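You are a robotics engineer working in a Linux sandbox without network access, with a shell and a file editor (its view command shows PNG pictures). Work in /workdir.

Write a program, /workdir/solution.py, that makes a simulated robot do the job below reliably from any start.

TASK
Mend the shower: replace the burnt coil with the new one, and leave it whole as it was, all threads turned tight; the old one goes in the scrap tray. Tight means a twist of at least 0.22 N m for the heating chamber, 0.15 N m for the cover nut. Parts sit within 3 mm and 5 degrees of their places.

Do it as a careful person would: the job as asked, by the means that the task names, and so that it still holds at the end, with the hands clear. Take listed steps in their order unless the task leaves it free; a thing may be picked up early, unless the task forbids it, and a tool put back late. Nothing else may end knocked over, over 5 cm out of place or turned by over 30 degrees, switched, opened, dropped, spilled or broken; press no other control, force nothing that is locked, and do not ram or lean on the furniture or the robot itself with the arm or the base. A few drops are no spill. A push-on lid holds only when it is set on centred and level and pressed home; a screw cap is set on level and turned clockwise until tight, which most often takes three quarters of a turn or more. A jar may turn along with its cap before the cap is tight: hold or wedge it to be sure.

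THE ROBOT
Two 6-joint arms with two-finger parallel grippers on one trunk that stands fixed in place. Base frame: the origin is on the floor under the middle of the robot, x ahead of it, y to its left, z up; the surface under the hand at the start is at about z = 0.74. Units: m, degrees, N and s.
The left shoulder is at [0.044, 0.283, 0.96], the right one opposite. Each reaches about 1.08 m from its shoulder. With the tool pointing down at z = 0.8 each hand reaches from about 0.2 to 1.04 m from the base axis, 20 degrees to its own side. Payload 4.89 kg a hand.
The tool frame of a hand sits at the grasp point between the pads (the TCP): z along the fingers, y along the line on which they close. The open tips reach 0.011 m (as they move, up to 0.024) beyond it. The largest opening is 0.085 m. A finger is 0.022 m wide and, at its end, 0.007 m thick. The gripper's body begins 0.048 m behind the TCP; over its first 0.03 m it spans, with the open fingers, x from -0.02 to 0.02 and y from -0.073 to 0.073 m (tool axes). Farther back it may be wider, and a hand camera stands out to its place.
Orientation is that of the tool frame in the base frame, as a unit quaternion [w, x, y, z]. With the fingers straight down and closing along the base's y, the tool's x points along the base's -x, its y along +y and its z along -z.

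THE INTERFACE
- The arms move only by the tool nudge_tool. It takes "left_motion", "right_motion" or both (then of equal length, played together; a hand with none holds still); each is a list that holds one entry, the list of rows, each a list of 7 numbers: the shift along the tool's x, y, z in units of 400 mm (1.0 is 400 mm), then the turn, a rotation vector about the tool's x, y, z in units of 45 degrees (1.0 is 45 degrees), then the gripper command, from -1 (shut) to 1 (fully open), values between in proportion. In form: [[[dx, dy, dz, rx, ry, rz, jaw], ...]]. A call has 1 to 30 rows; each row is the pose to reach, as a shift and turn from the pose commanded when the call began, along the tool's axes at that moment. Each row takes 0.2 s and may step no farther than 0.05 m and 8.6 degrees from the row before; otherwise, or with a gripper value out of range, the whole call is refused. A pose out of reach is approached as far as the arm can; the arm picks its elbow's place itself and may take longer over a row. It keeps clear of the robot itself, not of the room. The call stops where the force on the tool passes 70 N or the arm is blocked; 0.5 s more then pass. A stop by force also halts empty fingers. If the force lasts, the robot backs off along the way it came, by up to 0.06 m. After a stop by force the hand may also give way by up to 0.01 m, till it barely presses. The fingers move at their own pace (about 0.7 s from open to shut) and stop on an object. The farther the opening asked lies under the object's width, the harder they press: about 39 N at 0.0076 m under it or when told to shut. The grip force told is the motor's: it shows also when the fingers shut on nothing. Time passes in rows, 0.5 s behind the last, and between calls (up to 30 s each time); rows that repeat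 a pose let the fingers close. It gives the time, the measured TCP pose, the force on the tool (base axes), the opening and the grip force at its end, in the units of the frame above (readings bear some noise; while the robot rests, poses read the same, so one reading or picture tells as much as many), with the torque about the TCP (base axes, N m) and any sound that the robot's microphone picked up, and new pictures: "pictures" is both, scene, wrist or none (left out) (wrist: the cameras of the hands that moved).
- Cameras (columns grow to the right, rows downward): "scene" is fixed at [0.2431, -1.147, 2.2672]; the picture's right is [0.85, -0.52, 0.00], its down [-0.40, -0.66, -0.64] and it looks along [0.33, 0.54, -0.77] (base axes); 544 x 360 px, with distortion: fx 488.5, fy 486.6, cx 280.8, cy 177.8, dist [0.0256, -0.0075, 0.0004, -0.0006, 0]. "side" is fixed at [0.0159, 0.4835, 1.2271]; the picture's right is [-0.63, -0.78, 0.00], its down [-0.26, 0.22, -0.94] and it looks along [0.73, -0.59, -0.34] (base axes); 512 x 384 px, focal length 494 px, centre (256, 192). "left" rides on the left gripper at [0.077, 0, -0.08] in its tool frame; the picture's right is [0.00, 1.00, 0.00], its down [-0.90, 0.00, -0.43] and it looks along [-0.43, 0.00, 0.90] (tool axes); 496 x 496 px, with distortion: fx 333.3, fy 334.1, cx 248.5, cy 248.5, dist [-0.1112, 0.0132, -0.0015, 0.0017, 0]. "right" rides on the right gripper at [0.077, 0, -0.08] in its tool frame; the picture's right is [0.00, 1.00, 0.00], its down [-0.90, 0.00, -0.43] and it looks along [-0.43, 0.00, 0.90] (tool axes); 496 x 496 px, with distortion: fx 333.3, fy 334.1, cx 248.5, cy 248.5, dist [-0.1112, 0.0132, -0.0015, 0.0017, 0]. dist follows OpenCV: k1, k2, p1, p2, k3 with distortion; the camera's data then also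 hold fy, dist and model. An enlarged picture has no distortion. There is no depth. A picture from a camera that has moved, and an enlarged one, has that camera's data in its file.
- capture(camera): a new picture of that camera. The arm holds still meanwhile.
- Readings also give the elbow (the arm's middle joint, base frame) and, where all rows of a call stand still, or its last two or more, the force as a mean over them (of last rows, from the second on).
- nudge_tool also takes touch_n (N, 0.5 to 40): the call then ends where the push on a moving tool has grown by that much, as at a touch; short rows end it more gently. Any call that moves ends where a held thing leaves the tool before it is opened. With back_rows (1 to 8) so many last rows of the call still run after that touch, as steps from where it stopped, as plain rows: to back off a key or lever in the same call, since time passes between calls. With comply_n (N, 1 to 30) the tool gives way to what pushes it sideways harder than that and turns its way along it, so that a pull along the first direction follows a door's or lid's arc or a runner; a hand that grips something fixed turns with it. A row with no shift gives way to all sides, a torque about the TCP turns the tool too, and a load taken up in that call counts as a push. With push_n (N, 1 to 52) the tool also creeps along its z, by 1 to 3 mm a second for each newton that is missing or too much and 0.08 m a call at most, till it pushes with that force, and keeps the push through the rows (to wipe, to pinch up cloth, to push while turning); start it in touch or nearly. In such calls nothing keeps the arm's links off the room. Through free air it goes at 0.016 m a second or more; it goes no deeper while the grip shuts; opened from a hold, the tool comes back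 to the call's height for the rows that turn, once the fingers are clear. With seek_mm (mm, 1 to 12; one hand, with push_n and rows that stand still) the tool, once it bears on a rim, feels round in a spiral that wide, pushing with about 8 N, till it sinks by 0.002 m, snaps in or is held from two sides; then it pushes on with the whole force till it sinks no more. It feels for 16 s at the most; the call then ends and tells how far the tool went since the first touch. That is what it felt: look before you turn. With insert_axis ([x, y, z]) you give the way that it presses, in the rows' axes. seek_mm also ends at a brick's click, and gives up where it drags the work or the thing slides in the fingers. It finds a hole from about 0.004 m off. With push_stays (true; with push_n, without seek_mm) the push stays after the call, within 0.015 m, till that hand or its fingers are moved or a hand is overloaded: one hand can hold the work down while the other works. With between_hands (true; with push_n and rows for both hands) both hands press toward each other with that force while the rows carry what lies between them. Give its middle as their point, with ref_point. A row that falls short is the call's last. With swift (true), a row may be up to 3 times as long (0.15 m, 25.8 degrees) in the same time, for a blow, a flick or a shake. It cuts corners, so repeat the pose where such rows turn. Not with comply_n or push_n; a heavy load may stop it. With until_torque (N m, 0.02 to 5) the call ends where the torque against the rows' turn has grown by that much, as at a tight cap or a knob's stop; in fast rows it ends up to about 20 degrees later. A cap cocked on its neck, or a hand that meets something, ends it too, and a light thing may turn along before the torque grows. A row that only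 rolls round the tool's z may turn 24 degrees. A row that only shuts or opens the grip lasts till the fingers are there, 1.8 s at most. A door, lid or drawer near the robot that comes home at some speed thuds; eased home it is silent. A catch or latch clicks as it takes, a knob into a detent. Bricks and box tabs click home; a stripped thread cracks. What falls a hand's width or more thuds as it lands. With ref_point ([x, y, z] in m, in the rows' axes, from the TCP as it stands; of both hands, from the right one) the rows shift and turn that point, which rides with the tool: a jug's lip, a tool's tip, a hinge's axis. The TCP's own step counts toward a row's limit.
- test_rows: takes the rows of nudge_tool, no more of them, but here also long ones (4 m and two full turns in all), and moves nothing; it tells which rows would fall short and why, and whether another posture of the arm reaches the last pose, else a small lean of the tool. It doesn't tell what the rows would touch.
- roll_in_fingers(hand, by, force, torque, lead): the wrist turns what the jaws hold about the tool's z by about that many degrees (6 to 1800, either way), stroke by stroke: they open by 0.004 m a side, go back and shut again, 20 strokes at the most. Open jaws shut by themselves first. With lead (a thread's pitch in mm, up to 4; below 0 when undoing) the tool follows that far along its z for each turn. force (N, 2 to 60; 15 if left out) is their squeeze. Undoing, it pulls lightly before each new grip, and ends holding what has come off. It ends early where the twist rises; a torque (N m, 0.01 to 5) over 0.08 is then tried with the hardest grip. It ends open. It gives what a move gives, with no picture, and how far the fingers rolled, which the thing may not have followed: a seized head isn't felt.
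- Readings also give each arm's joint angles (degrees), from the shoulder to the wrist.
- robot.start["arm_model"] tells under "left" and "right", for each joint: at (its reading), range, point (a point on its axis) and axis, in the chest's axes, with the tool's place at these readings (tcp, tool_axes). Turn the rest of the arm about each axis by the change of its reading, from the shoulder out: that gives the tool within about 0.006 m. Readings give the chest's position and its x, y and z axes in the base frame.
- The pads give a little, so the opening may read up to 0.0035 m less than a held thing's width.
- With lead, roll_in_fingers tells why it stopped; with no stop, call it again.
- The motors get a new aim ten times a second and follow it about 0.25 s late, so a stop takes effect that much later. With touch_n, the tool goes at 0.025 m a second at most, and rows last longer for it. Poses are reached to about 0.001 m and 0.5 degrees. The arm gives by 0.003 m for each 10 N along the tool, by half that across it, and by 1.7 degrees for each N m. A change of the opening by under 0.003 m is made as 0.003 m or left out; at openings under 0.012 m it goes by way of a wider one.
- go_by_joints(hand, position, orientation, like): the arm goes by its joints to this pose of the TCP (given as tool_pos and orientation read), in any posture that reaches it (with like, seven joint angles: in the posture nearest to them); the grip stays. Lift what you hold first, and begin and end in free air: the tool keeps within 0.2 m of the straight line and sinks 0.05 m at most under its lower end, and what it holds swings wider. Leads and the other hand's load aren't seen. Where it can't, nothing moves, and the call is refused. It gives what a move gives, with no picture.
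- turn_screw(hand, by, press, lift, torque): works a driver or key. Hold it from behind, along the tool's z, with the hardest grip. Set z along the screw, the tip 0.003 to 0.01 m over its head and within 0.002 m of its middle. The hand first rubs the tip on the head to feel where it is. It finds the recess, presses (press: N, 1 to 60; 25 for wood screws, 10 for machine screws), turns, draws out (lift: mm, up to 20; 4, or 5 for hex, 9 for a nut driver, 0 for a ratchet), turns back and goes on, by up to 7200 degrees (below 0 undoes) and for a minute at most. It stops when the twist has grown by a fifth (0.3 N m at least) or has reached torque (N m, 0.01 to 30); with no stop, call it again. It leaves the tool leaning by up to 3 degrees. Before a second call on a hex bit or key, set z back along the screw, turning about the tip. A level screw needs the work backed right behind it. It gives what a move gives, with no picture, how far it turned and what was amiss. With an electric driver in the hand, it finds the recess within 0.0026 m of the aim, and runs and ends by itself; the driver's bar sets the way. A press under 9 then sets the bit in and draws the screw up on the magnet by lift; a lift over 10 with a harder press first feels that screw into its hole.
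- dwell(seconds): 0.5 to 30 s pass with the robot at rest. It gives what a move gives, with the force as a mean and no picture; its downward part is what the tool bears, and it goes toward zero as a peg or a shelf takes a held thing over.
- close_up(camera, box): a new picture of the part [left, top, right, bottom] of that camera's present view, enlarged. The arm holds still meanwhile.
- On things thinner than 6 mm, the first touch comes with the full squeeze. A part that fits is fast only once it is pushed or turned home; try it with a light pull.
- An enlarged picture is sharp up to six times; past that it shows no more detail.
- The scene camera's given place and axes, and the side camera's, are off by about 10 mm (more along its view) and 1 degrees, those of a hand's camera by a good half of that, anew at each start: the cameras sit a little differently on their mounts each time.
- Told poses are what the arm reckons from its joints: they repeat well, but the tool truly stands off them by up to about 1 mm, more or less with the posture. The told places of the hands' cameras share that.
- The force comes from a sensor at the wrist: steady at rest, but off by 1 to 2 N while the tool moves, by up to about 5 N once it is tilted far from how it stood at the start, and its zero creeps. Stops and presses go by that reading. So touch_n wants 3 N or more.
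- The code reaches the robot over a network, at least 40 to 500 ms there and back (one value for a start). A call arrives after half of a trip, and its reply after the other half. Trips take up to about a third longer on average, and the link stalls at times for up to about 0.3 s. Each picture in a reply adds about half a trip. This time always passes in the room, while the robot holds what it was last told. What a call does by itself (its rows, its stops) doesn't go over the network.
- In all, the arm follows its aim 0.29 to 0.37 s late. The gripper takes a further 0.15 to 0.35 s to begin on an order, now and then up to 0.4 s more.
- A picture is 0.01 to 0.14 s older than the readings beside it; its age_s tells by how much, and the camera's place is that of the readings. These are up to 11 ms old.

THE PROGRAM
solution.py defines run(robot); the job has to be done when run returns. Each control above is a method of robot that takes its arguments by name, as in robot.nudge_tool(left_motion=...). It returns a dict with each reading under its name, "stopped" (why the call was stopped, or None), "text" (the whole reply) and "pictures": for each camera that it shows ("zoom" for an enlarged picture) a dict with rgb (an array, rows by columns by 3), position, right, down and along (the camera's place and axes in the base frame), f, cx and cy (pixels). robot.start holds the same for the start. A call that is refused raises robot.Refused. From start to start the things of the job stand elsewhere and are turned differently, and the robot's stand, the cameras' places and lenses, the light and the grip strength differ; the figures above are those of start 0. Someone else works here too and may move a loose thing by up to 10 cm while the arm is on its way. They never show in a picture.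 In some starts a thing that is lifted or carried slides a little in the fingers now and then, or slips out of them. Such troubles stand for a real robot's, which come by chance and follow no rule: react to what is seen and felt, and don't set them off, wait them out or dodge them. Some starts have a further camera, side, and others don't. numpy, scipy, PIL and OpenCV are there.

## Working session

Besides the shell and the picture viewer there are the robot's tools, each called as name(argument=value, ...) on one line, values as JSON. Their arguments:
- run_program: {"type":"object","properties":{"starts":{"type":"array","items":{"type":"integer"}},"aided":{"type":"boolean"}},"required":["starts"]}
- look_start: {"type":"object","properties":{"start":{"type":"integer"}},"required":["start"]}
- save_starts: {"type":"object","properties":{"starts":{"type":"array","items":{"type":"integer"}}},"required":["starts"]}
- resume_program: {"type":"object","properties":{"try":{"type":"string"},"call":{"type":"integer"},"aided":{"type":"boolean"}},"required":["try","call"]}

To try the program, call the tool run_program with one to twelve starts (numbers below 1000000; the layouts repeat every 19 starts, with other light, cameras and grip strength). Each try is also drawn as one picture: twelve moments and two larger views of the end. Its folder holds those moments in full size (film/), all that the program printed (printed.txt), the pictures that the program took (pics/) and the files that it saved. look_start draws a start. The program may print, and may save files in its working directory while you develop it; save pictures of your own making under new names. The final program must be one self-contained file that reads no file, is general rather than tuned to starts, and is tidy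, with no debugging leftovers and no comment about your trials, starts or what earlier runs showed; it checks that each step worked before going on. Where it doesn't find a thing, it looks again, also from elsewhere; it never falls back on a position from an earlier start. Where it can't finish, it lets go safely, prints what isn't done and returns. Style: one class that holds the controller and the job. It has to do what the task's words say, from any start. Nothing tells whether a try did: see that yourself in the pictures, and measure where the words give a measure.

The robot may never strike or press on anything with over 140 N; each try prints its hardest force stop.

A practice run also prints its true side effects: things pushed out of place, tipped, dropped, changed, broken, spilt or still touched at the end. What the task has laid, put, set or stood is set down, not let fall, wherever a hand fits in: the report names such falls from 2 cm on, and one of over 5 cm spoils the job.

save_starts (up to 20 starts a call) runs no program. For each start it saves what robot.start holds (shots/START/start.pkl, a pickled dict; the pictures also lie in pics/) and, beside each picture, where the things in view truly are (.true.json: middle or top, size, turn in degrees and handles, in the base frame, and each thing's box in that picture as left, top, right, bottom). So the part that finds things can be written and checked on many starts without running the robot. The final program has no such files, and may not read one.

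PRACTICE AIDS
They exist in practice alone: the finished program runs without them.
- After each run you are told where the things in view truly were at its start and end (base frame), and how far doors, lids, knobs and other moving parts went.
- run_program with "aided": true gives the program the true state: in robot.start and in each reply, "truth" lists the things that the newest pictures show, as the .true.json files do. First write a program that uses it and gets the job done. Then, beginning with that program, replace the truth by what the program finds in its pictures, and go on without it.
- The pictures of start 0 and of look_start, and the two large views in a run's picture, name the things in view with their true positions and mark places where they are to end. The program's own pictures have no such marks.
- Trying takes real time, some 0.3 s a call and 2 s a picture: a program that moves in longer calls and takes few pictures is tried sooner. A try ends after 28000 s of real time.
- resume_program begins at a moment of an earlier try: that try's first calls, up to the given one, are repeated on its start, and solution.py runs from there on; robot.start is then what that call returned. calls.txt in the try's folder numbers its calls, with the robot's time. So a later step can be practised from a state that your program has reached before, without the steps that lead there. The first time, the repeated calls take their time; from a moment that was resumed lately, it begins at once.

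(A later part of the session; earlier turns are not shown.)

View /workdir/dev/all_side.png

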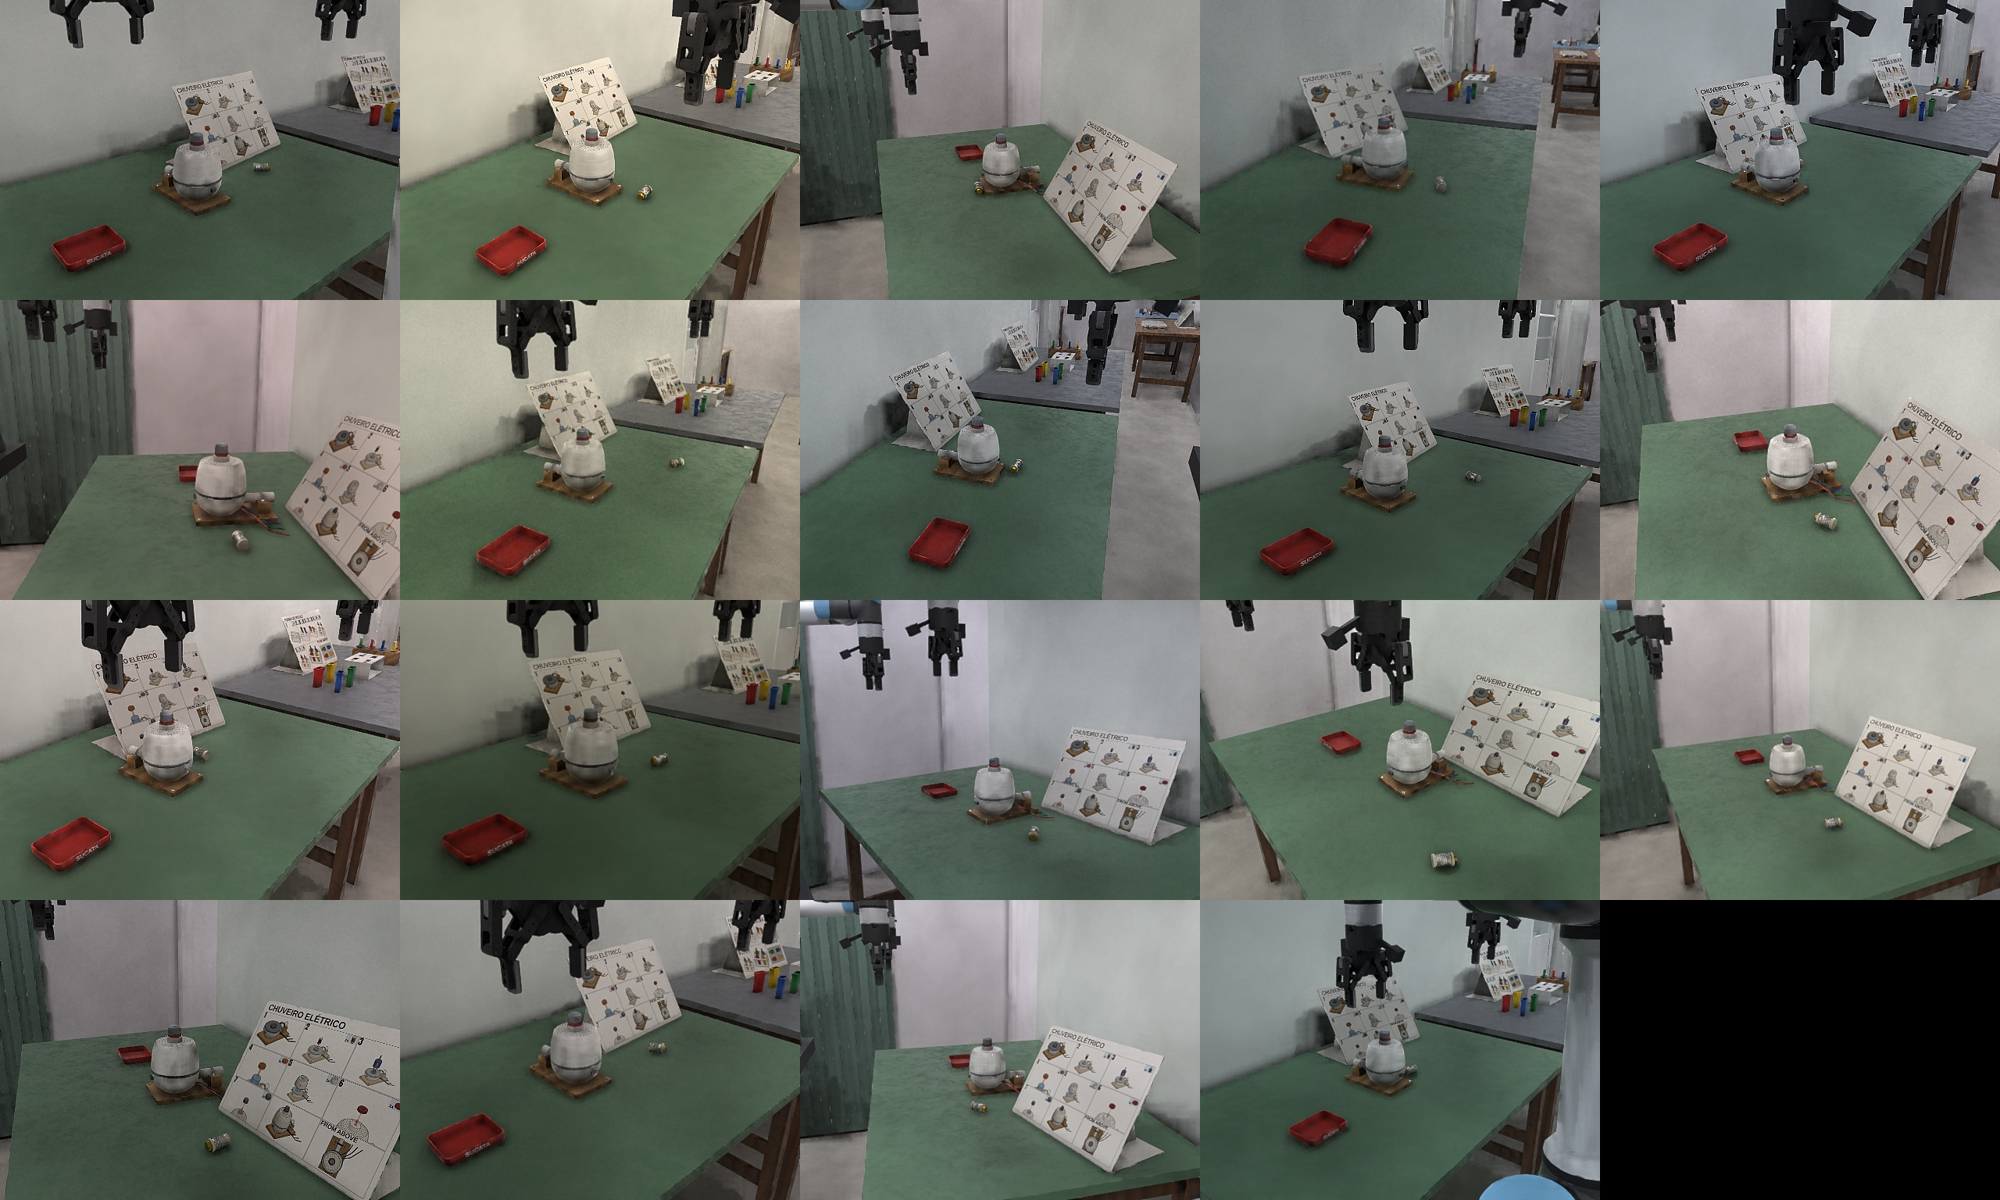

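View /workdir/dev/all_right.png

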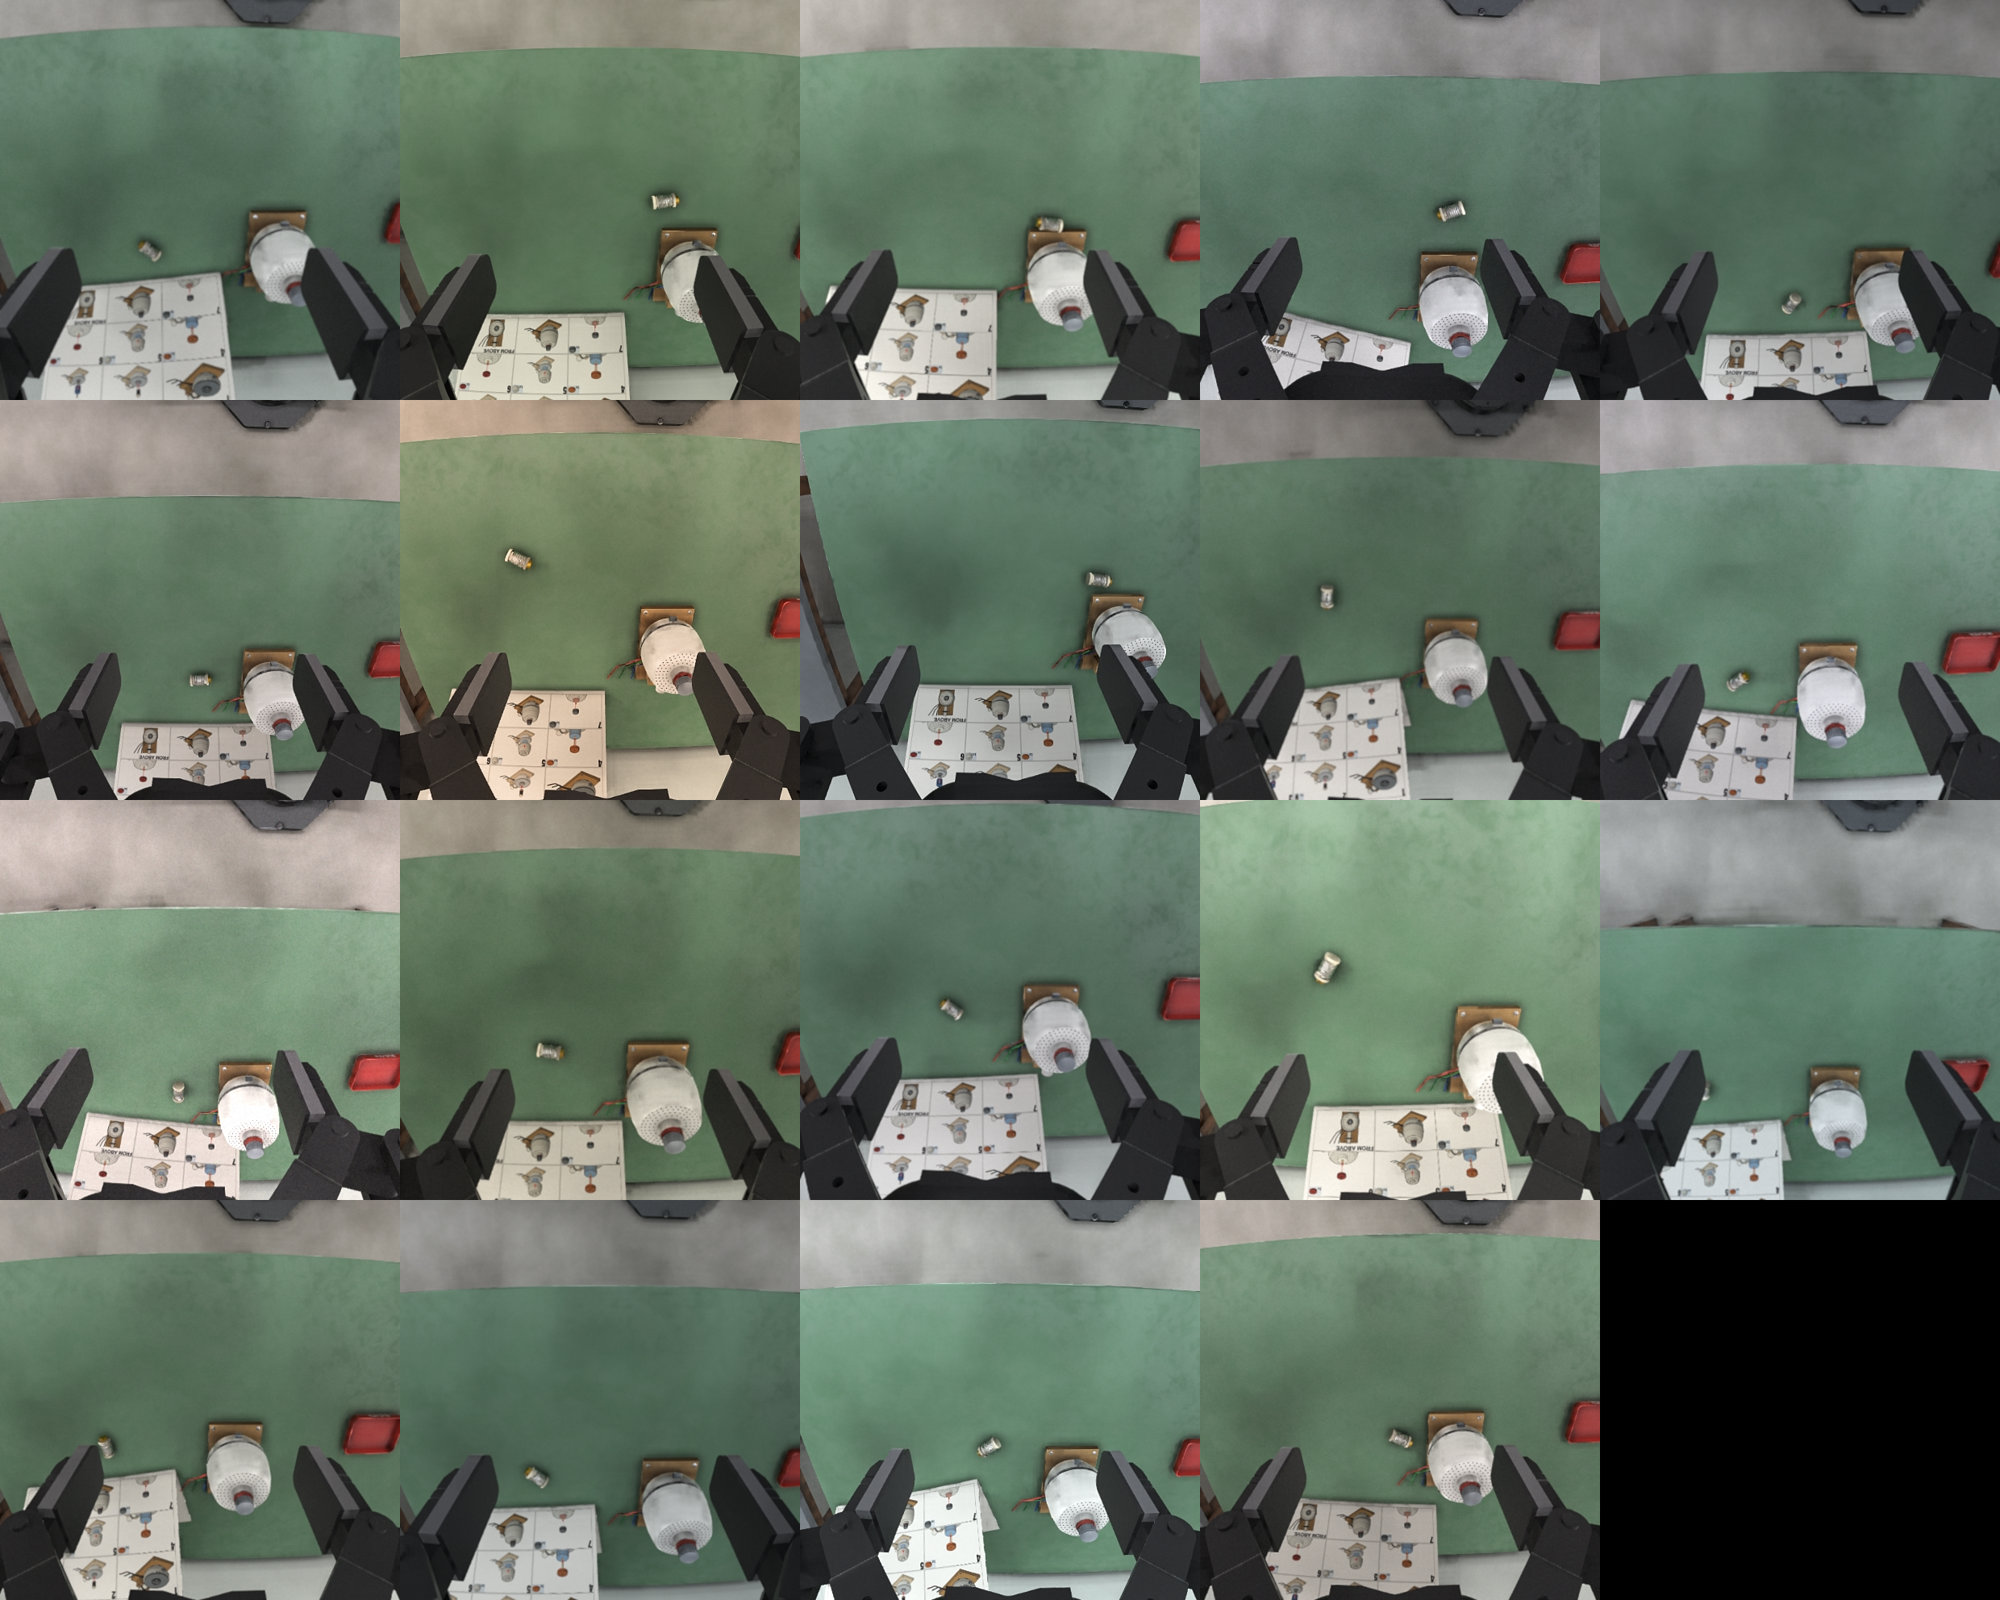

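View /workdir/dev/all_scene.png

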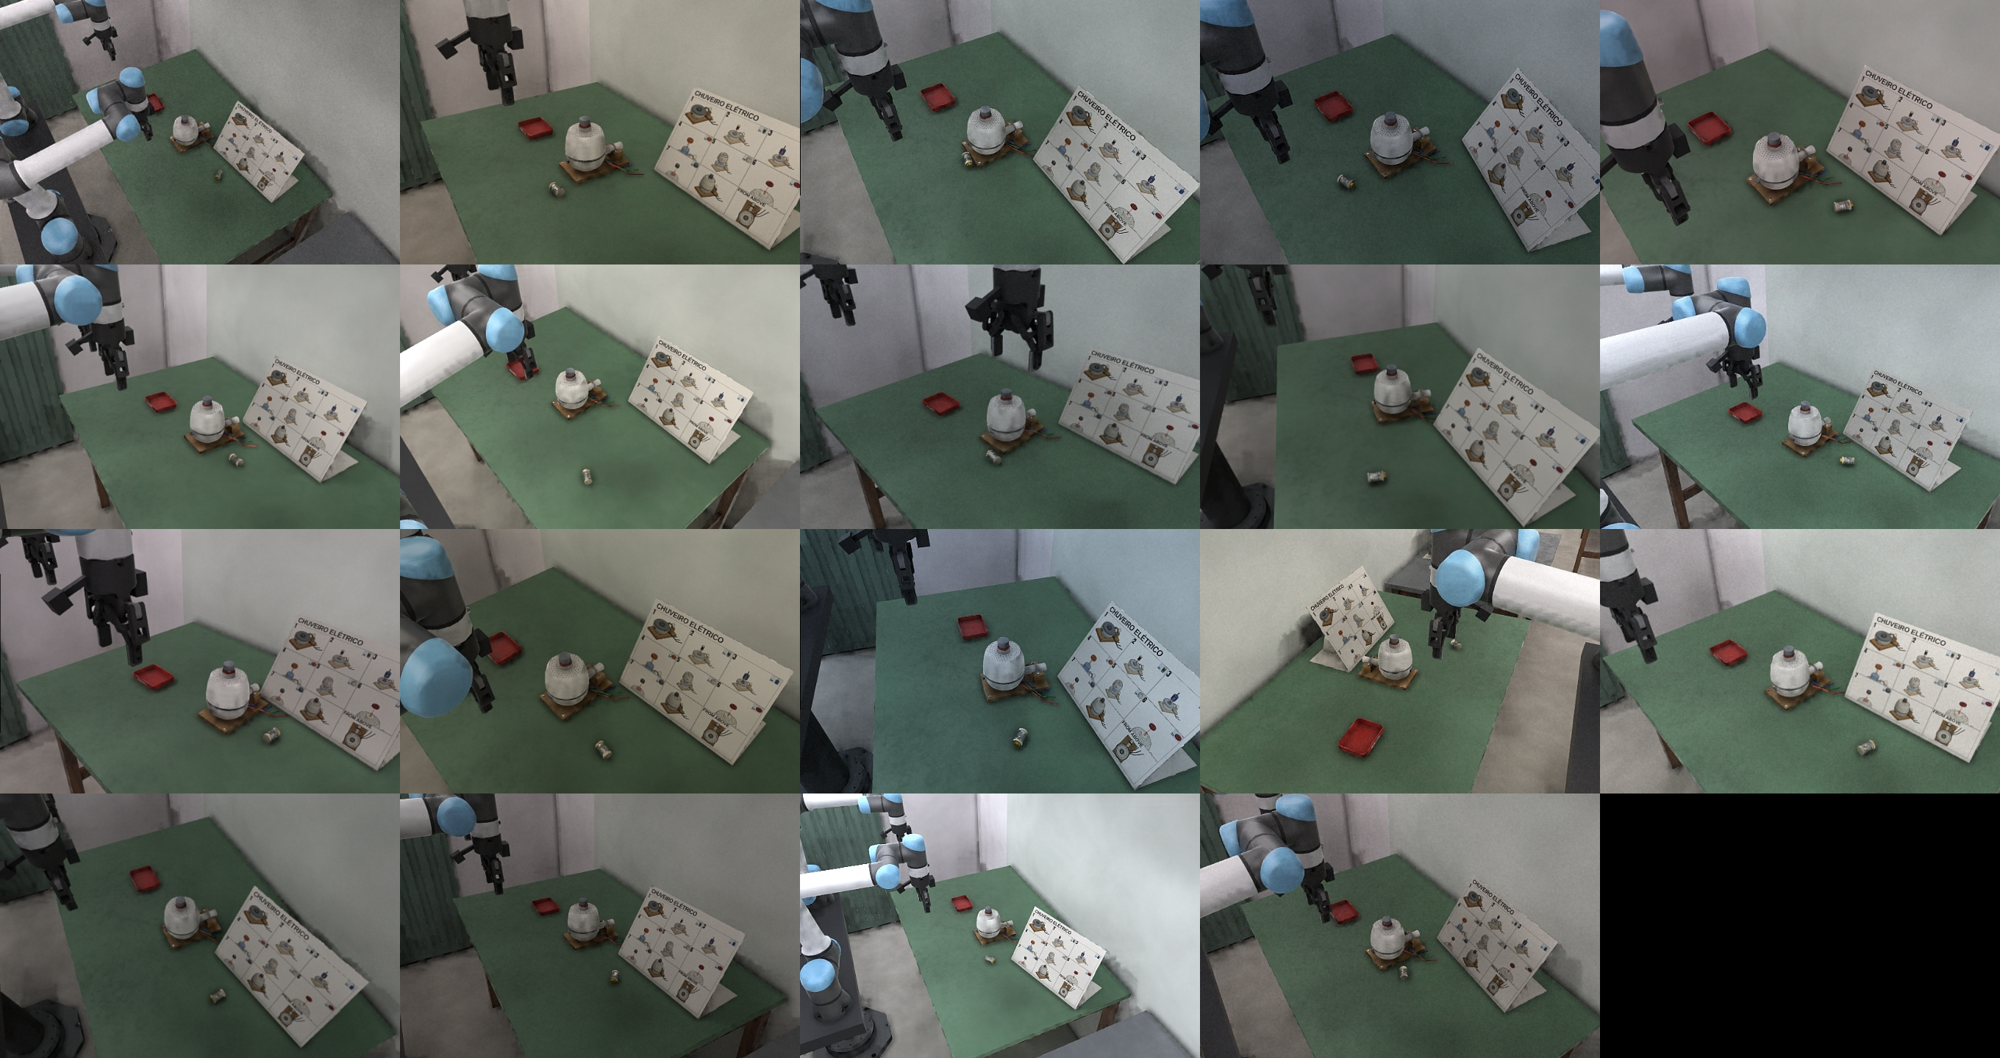

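```bash
cd /workdir; cat > dev/lib.py <<'E'
import numpy as np, cv2, pickle
from scipy.spatial.transform import Rotation as Rot, Slerp
from PIL import Image

def quat2R(q):
    return Rot.from_quat([q[1], q[2], q[3], q[0]]).as_matrix()
def R2quat(R):
    x,y,z,w = Rot.from_matrix(R).as_quat(); return [w,x,y,z]
DOWN = np.diag([-1.0, 1.0, -1.0])
def Rz(d): return Rot.from_euler('z', d, degrees=True).as_matrix()
def Ry(d): return Rot.from_euler('y', d, degrees=True).as_matrix()
def Rx(d): return Rot.from_euler('x', d, degrees=True).as_matrix()
def down(yaw=0, pitch=0):
    # pitch>0: fingers lean to point forward (+x at yaw 0)
    return Rz(yaw) @ Ry(-pitch) @ DOWN
np.set_printoptions(precision=4, suppress=True, linewidth=200)
class Dev:
    def __init__(s, robot):
        s.r = robot; s.last = robot.start; s.n=0
        s.cmd = {h: s.meas(h) for h in ('left','right')}
        s.jaw = {h: (1.0 if s.last[h+'_gripper_width']>0.08 else s.last[h+'_gripper_width']/0.0425-1) for h in ('left','right')}
        s.truth={}
        s.note(robot.start)
    def note(s, rep):
        if 'right_tool_pos' in rep or 'left_tool_pos' in rep: s.last = {**s.last, **rep}
        for t in rep.get('truth', []) or []:
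            s.truth[t['name']] = t
    def meas(s, h):
        return np.array(s.last[h+'_tool_pos'], float), quat2R(s.last[h+'_orientation'])
    def show(s, h, tag=''):
        l=s.last
        p,R=s.meas(h)
        print(f"[{tag}] t={l['time_s']} p={p} z={R[:,2]} yaw={np.degrees(np.arctan2(-R[1,0],-R[0,0])):.1f} F={l[h+'_ft_force']} T={l[h+'_ft_torque']} w={l[h+'_gripper_width']} g={l[h+'_gripper_force']} j6={l[h+'_joint angles'][-1]} stop={l.get('stopped')}")
    def rows(s, h, poses, jaws):
        p0,R0 = s.cmd[h]
        return [list(map(float, np.r_[R0.T@(p-p0)/0.4, Rot.from_matrix(R0.T@R).as_rotvec(degrees=True)/45, j])) for (p,R),j in zip(poses,jaws)]
    def play(s, h, poses, jaws, **kw):
        rep = s.r.nudge_tool(**{h+'_motion': [s.rows(h,poses,jaws)]}, **kw)
        s.note(rep); s.jaw[h]=jaws[-1]
        if rep.get('stopped') or any(k in kw for k in ('push_n','comply_n')): s.cmd[h]=s.meas(h)
        else: s.cmd[h]=poses[-1]
        return rep
    def move(s, h, p=None, R=None, jaw=None, step=0.04, astep=8.0, hold=0, **kw):
        p0,R0 = s.cmd[h]
        p = p0 if p is None else np.array(p,float); R = R0 if R is None else R
        jaw = s.jaw[h] if jaw is None else jaw
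        rv = Rot.from_matrix(R0.T@R).as_rotvec(degrees=True)
        n = max(1,int(np.ceil(max(np.linalg.norm(p-p0)/step, np.linalg.norm(rv)/astep))))
        poses=[(p0+(p-p0)*k/n, R0@Rot.from_rotvec(rv*k/n,degrees=True).as_matrix()) for k in range(1,n+1)]
        poses += [poses[-1]]*hold
        for i in range(0,len(poses),30):
            ch=poses[i:i+30]
            rep=s.play(h,ch,[jaw]*len(ch),**kw)
            if rep.get('stopped'): break
        return rep
    def grip(s,h,w,**kw):
        j = float(np.clip(w/0.0425-1,-1,1))
        return s.play(h,[s.cmd[h]],[j],**kw)
    def save(s, pic, name):
        Image.fromarray(pic['rgb']).save(name+'.png')
        pickle.dump({'pic':pic,'last':{k:v for k,v in s.last.items() if k not in('pictures',)},'truth':dict(s.truth)}, open(name+'.pkl','wb'))
    def cap(s, cam, name=None):
        rep=s.r.capture(camera=cam); s.note(rep)
        pic=rep['pictures'][cam]
        if name: s.save(pic,name)
        return pic
    def zoom(s, cam, box, name=None):
        rep=s.r.close_up(camera=cam, box=[int(b) for b in box]); s.note(rep)
        pic=rep['pictures']['zoom']
        if name: s.save(pic,name)
        return pic
    def zoom_at(s, cam, pic, P, size, name=None):
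        u,v = project(pic,P)
        d = (np.array(P)-pic['position'])@pic['along']
        r = size/2*pic['f']/d
        H,W=pic['rgb'].shape[:2]
        r=min(r,min(H,W)/2-1)
        u=np.clip(u,r,W-r); v=np.clip(v,r,H-r)
        return s.zoom(cam,[u-r,v-r,u+r,v+r],name)
def project(pic,P):
    d=np.asarray(P,float)-pic['position']
    x=d@pic['right']/(d@pic['along']); y=d@pic['down']/(d@pic['along'])
    if 'dist' in pic and pic['dist'] is not None:
        k1,k2,p1,p2,k3=pic['dist']; r2=x*x+y*y; g=1+k1*r2+k2*r2*r2+k3*r2**3
        x,y = x*g+2*p1*x*y+p2*(r2+2*x*x), y*g+p1*(r2+2*y*y)+2*p2*x*y
    return np.stack([pic['f']*x+pic['cx'], pic.get('fy',pic['f'])*y+pic['cy']],-1)
E
cat > dev/mk.sh <<'E'
#!/bin/bash
cat /workdir/dev/lib.py "$1" > /workdir/solution.py
E
chmod +x dev/mk.sh
cat > dev/e1.py <<'E'
def run(robot):
    d=Dev(robot)
    print(robot.start.get('truth'))
    S=np.array([0.76,-0.1,0.85])
    # instruction sheet
    d.move('right',[0.72,-0.42,1.05],down(0,20)); d.show('right')
    print(d.last['text'])
    pic=d.cap('right','a_sheet')
    d.move('right',[0.80,-0.42,1.0],down(0,20)); d.show('right')
    pic=d.cap('right','a_sheet2')
    for i in range(3):
        for j in range(3):
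            z=d.zoom('right',[40+j*130,20+i*130,40+j*130+160,20+i*130+160],f'a_z{i}{j}')
    print({k:v for k,v in z.items() if k!='rgb'}, z['rgb'].shape)
    for cam in ('side','scene'):
        pic=d.cap(cam)
        d.zoom_at(cam,pic,S,0.25,'b_'+cam)
    d.move('right',[0.783,-0.381,0.85],down(0,0)); d.show('right')
    pic=d.cap('right','c_coil')
    d.zoom_at('right',pic,[0.783,-0.381,0.753],0.08,'c_coilz')
    d.move('right',[0.70,-0.381,1.0],down(0,0)); d.show('right')
    d.move('right',[0.76,-0.1,1.0],down(0,0)); d.show('right')
    pic=d.cap('right','d_top')
    d.zoom_at('right',pic,[0.76,-0.1,0.9],0.16,'d_topz')
    d.move('right',[0.62,-0.1,0.92],down(0,45)); d.show('right')
    pic=d.cap('right','e_front')
    d.zoom_at('right',pic,[0.76,-0.1,0.86],0.2,'e_frontz')
E
dev/mk.sh dev/e1.py
```

```text
(no output)
```

run_program(starts=[0], aided=true)

```text
start 0: the program ran to its end; ended at 19 s after 27 calls; force stops 0; side effects: none; picture: runs/002_start0/film.png
truly, at the start (base frame, m): spray cover middle [0.76, -0.1, 0.859], turned -90.0 degrees; rubber washer middle [0.76, -0.1, 0.907], turned -90.0 degrees; new coil middle [0.783, -0.381, 0.753], turned -135.0 degrees; cover nut middle [0.76, -0.1, 0.921], turned -90.0 degrees; shower scrap top [0.72, 0.23, 0.744], turned -90.0 degrees
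truly, at the end (base frame, m): spray cover middle [0.76, -0.1, 0.859], turned -90.0 degrees; rubber washer middle [0.76, -0.1, 0.907], turned -90.0 degrees; new coil middle [0.783, -0.381, 0.753], turned -135.0 degrees; cover nut middle [0.76, -0.1, 0.921], turned -90.0 degrees; shower scrap top [0.72, 0.23, 0.744], turned -90.0 degrees; scrap tray middle [0.72, 0.23, 0.751], turned -90.0 degrees
0.0, 'tilt': 0, 'foot_top_z': [0.816, 0.903]}, {'name': 'rubber washer', 'centre': [0.76, -0.1, 0.907], 'size': [0.035, 0.035, 0.008], 'yaw': -90.0, 'tilt': 0, 'foot_top_z': [0.903, 0.911]}, {'name': 'new coil', 'centre': [0.783, -0.381, 0.753], 'size': [0.027, 0.027, 0.051], 'yaw': -135.0, 'tilt': 90, 'foot_top_z': [0.74, 0.767]}, {'name': 'cover nut', 'centre': [0.76, -0.1, 0.921], 'size': [0.032, 0.032, 0.02], 'yaw': -90.0, 'tilt': 0, 'foot_top_z': [0.911, 0.931]}, {'name': 'shower scrap', 'top': [0.72, 0.23, 0.744], 'size': [0.124, 0.094], 'yaw': -90.0}]
[] t=2.5 p=[ 0.7196 -0.421   1.0494] z=[ 0.3408  0.0027 -0.9401] yaw=0.2 F=[0.1, -0.5, -0.1] T=[0.08, -0.01, -0.01] w=0.0853 g=0.0 j6=-12.9 stop=None
time_s: 2.5
left_tool_pos: [0.5533, 0.2263, 1.1913]
left_orientation: [-0.001, 0.0, 1.0, 0.001]
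left_ft_force: [0.3, -0.7, 0.2]
left_ft_torque: [0.08, 0.06, 0.01]
left_gripper_width: 0.0853
left_gripper_force: 0.0
left_joint angles: [6.8, 3.3, 0.0, 79.6, 82.8, 90.1, 6.8]
left_elbow: [0.0831, 0.41, 1.384]
right_tool_pos: [0.7196, -0.421, 1.0494]
right_orientation: [0.173, -0.002, 0.985, 0.001]
right_ft_force: [0.1, -0.5, -0.1]
right_ft_torque: [0.08, -0.01, -0.01]
right_gripper_width: 0.0853
right_gripper_force: 0.0
right_joint angles: [-13.5, 13.2, 0.0, 96.2, 128.8, 85.4, -12.9]
right_elbow: [0.1561, -0.436, 1.374]
right joints allow a turn about the tool's z of: [180.0, -160.0]
chest position: [0.0, -0.0001, 0.9599]
chest axes: [[1.0, 0.0, -0.0001], [0.0, 1.0, 0.0001], [0.0001, -0.0001, 1.0]]
[] t=4.3 p=[ 0.8005 -0.4202  1.    ] z=[ 0.3408  0.0027 -0.9401] yaw=0.2 F=[0.1, -0.2, 1.1] T=[0.06, 0.04, -0.02] w=0.0853 g=0.1 j6=-11.3 stop=None
{'position': array([ 0.6998, -0.4211,  1.0493]), 'right': array([-0.0017,  1.    ,  0.0012]), 'down': array([0.6999, 0.0003, 0.7142]), 'along': array([ 0.7142,  0.0021, -0.6999]), 'f': 921.3, 'cx': -142.9, 'cy': -85.6, 'age_s': 0.039} (496, 496, 3)
[] t=10.5 p=[ 0.7831 -0.3814  0.8503] z=[ 0.004  0.002 -1.   ] yaw=0.1 F=[-0.1, 0.2, -0.3] T=[-0.02, -0.02, -0.01] w=0.0853 g=0.1 j6=-7.8 stop=None
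[] t=13.0 p=[ 0.6993 -0.3813  1.0002] z=[ 0.    -0.002 -1.   ] yaw=0.1 F=[0.0, 0.2, 1.1] T=[-0.03, 0.01, -0.01] w=0.0853 g=0.1 j6=-8.7 stop=None
[] t=15.6 p=[ 0.7597 -0.0995  0.9995] z=[-0.002 -0.002 -1.   ] yaw=0.1 F=[0.1, 0.0, 0.8] T=[0.0, 0.0, 0.01] w=0.0853 g=0.1 j6=14.5 stop=None
[] t=18.3 p=[ 0.6199 -0.1008  0.9201] z=[ 0.7093 -0.0023 -0.7049] yaw=-0.5 F=[-0.1, 0.5, 0.6] T=[0.03, 0.02, -0.12] w=0.0853 g=0.0 j6=17.7 stop=None
```

```bash
cd /workdir; ls runs/ runs/002_start0 runs/002_start0/*/; cat runs/002_start0/calls.txt | head -40; cat > dev/mont.py <<'E'
import sys
from PIL import Image, ImageDraw
out=sys.argv[1]; cols=int(sys.argv[2]); size=int(sys.argv[3]); fs=sys.argv[4:]
rows=(len(fs)+cols-1)//cols
W=Image.new('RGB',(cols*size,rows*size))
for i,f in enumerate(fs):
    m=Image.open(f).convert('RGB'); k=size/max(m.size); m=m.resize((int(m.size[0]*k),int(m.size[1]*k)),Image.LANCZOS)
    ImageDraw.Draw(m).text((3,3),'/'.join(f.split('/')[-2:])[-48:],fill=(255,255,0))
    W.paste(m,((i%cols)*size,(i//cols)*size))
W.save(out)
E
```

```text
runs/:
002_start0

runs/002_start0:
a_sheet.pkl
a_sheet.png
a_sheet2.pkl
a_sheet2.png
a_z00.pkl
a_z00.png
a_z01.pkl
a_z01.png
a_z02.pkl
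a_z02.png
a_z10.pkl
a_z10.png
a_z11.pkl
a_z11.png
a_z12.pkl
a_z12.png
a_z20.pkl
a_z20.png
a_z21.pkl
a_z21.png
a_z22.pkl
a_z22.png
b_scene.pkl
b_scene.png
b_side.pkl
b_side.png
c_coil.pkl
c_coil.png
c_coilz.pkl
c_coilz.png
calls.txt
d_top.pkl
d_top.png
d_topz.pkl
d_topz.png
e_front.pkl
e_front.png
e_frontz.pkl
e_frontz.png
film
film.png
pics
printed.txt
solution.py

runs/002_start0/film/:
00_0s.png
01_0s.png
02_5s.png
03_5s.png
04_5s.png
05_9s.png
06_9s.png
07_16s.png
08_16s.png
09_16s.png
10_19s.png
11_19s.png

runs/002_start0/pics/:
000_left.json
000_left.png
000_right.json
000_right.png
000_scene.json
000_scene.png
000_side.json
000_side.png
002_right.json
002_right.png
004_right.json
004_right.png
005_zoom.json
005_zoom.png
006_zoom.json
006_zoom.png
008_zoom.json
008_zoom.png
009_zoom.json
009_zoom.png
010_zoom.json
010_zoom.png
011_zoom.json
011_zoom.png
012_zoom.json
012_zoom.png
013_zoom.json
013_zoom.png
014_zoom.json
014_zoom.png
015_side.json
015_side.png
016_zoom.json
016_zoom.png
017_scene.json
017_scene.png
018_zoom.json
018_zoom.png
020_right.json
020_right.png
021_zoom.json
021_zoom.png
025_right.json
025_right.png
026_zoom.json
026_zoom.png
028_right.json
028_right.png
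029_zoom.json
029_zoom.png
1 2.5 s nudge_tool
2 2.6 s capture
3 4.3 s nudge_tool
4 4.4 s capture
5 4.8 s close_up
6 5.1 s close_up
7 5.5 s close_up
8 5.9 s close_up
9 6.2 s close_up
10 6.6 s close_up
11 6.9 s close_up
12 7.3 s close_up
13 7.7 s close_up
14 8.0 s capture
15 8.2 s close_up
16 8.5 s capture
17 8.7 s close_up
18 10.5 s nudge_tool
19 10.6 s capture
20 11.0 s close_up
21 13.0 s nudge_tool
22 15.6 s nudge_tool
23 15.7 s capture
24 16.1 s close_up
25 18.3 s nudge_tool
26 18.5 s capture
27 18.8 s close_up
```

```bash
cd /workdir/runs/002_start0; python3 ../../dev/mont.py ../../dev/v.png 4 496 a_sheet.png a_sheet2.png b_side.png b_scene.png c_coilz.png d_topz.png e_front.png e_frontz.png; python3 - <<'E'
from PIL import Image
W=Image.new('RGB',(496*3,496*3))
for i in range(3):
    for j in range(3): W.paste(Image.open(f'a_z{i}{j}.png'),(j*496,i*496))
W.rotate(180).save('../../dev/v2.png')
E
```

```text
(no output)
```

View /workdir/dev/v.png

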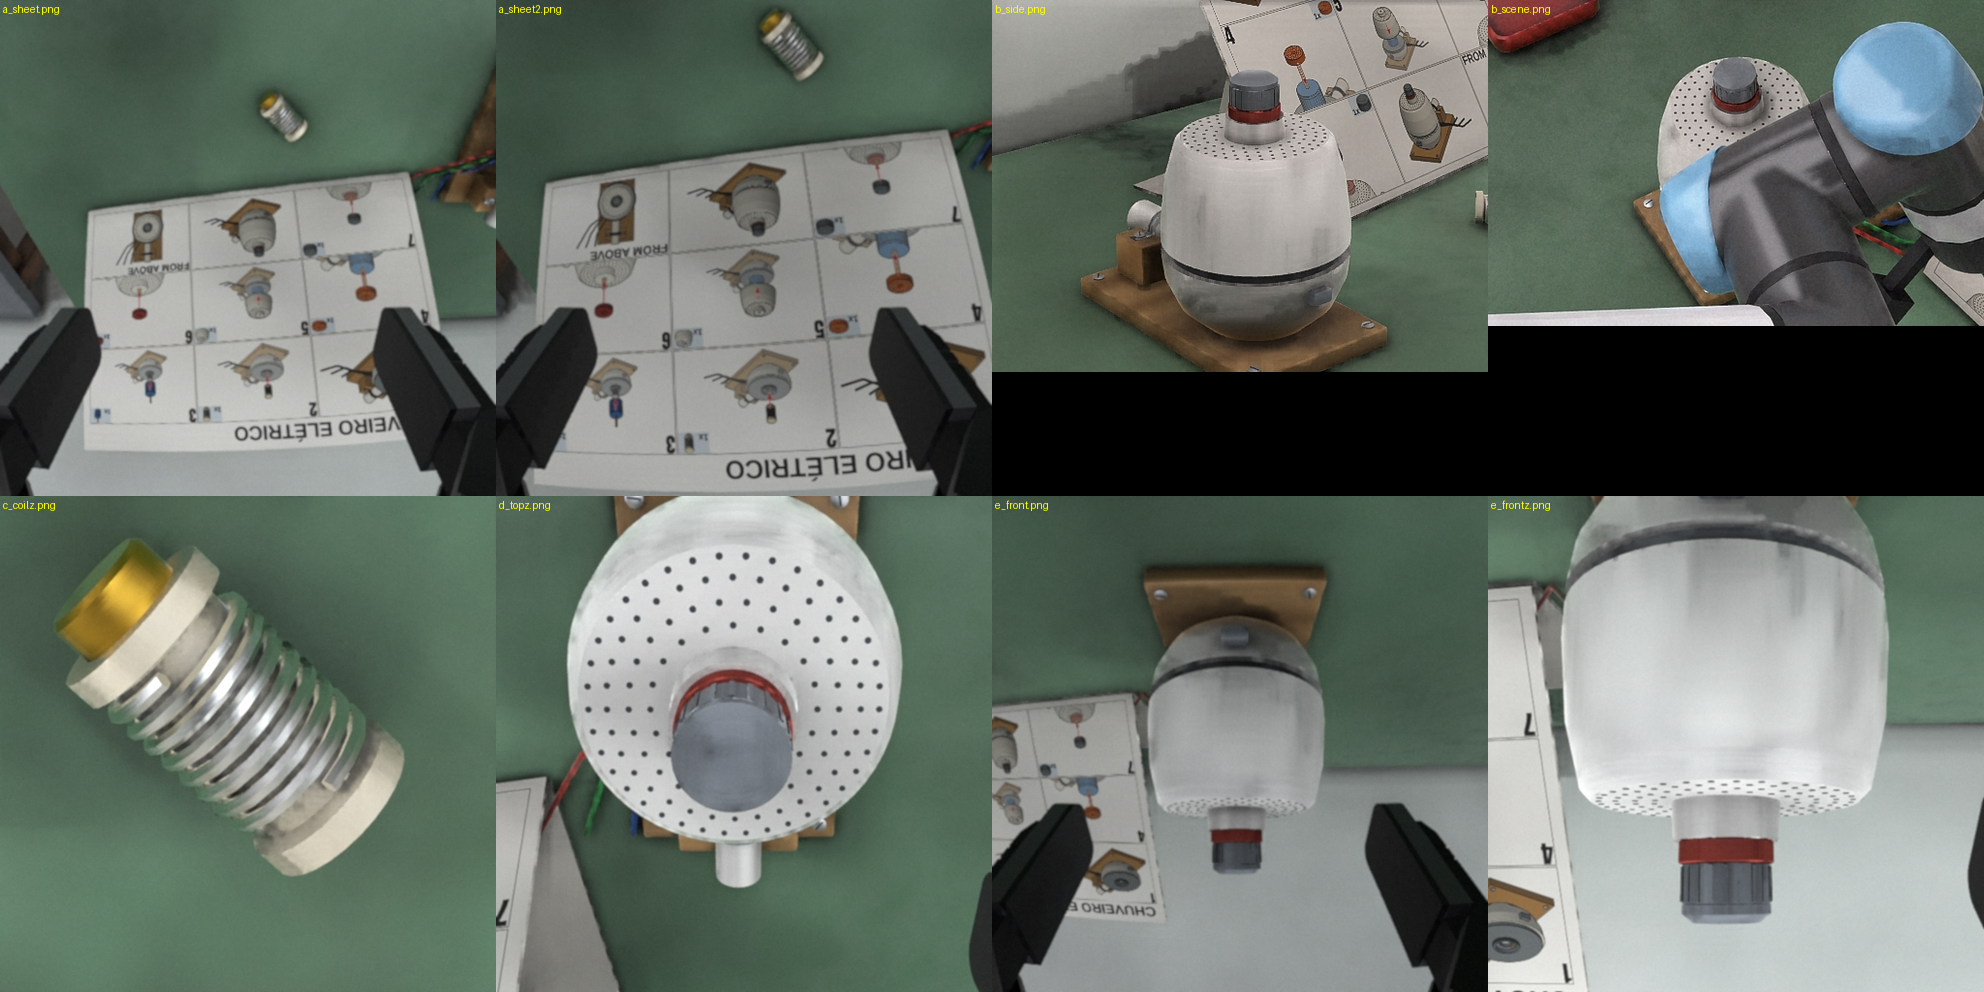

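View /workdir/dev/v2.png

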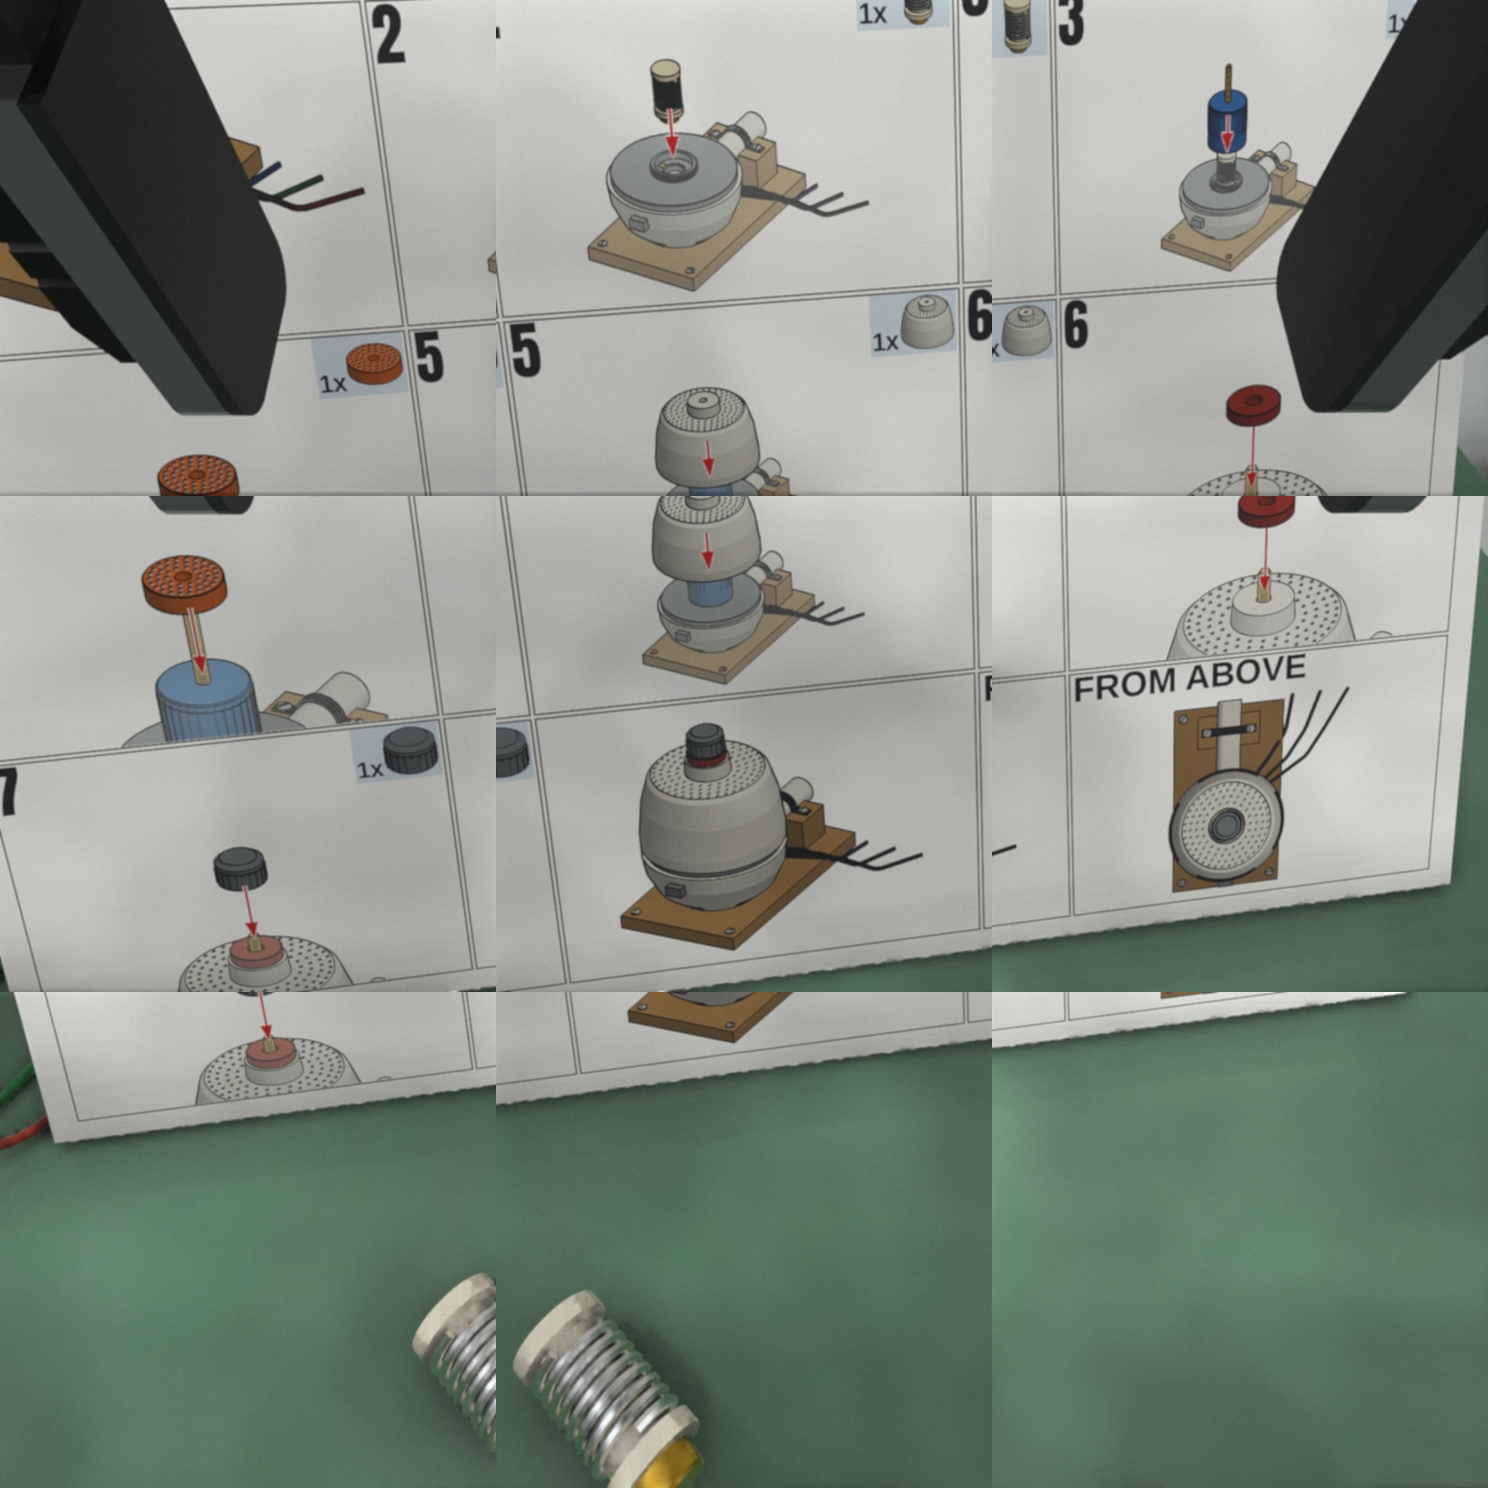

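```bash
cd /workdir; cat >> dev/lib.py <<'E'
def tip(w): return 0.011+np.sqrt(0.0575**2-(w/2-0.0055)**2)-0.044
def brief(rep):
    keep=[l for l in rep['text'].split('\n') if not l.startswith(('left_','chest','right_elbow','right_orient','time_s','right_tool','right_ft','right_gripper','right_joint'))]
    print('   >>',' | '.join(keep))
def tr(d,*names):
    for n,t in d.truth.items():
        if not names or any(k in n for k in names): print('     T',n,{k:v for k,v in t.items() if k not in('name','box')})
E
cat > dev/e2.py <<'E'
def run(robot):
    d=Dev(robot); h='right'
    S=np.array([0.76,-0.1])
    d.move(h,[*S,0.99],down(0),jaw=0.3); d.show(h)
    d.move(h,[*S,0.915+tip(0.032)],down(0),step=0.02); d.show(h)
    pic=d.cap(h,'n0')
    d.grip(h,0.0); d.show(h,'grip')
    pic=d.cap(h,'n1')
    rep=robot.roll_in_fingers(hand=h,by=-1500,lead=-2,force=30,torque=1.0); d.note(rep); d.cmd[h]=d.meas(h); d.show(h,'roll'); print(rep['text'])
    print([k for k in rep])
    pic=d.cap(h,'n2'); tr(d)
    pic=d.cap('side'); d.zoom_at('side',pic,[*S,0.92],0.12,'n2s')
E
dev/mk.sh dev/e2.py
```

```text
(no output)
```

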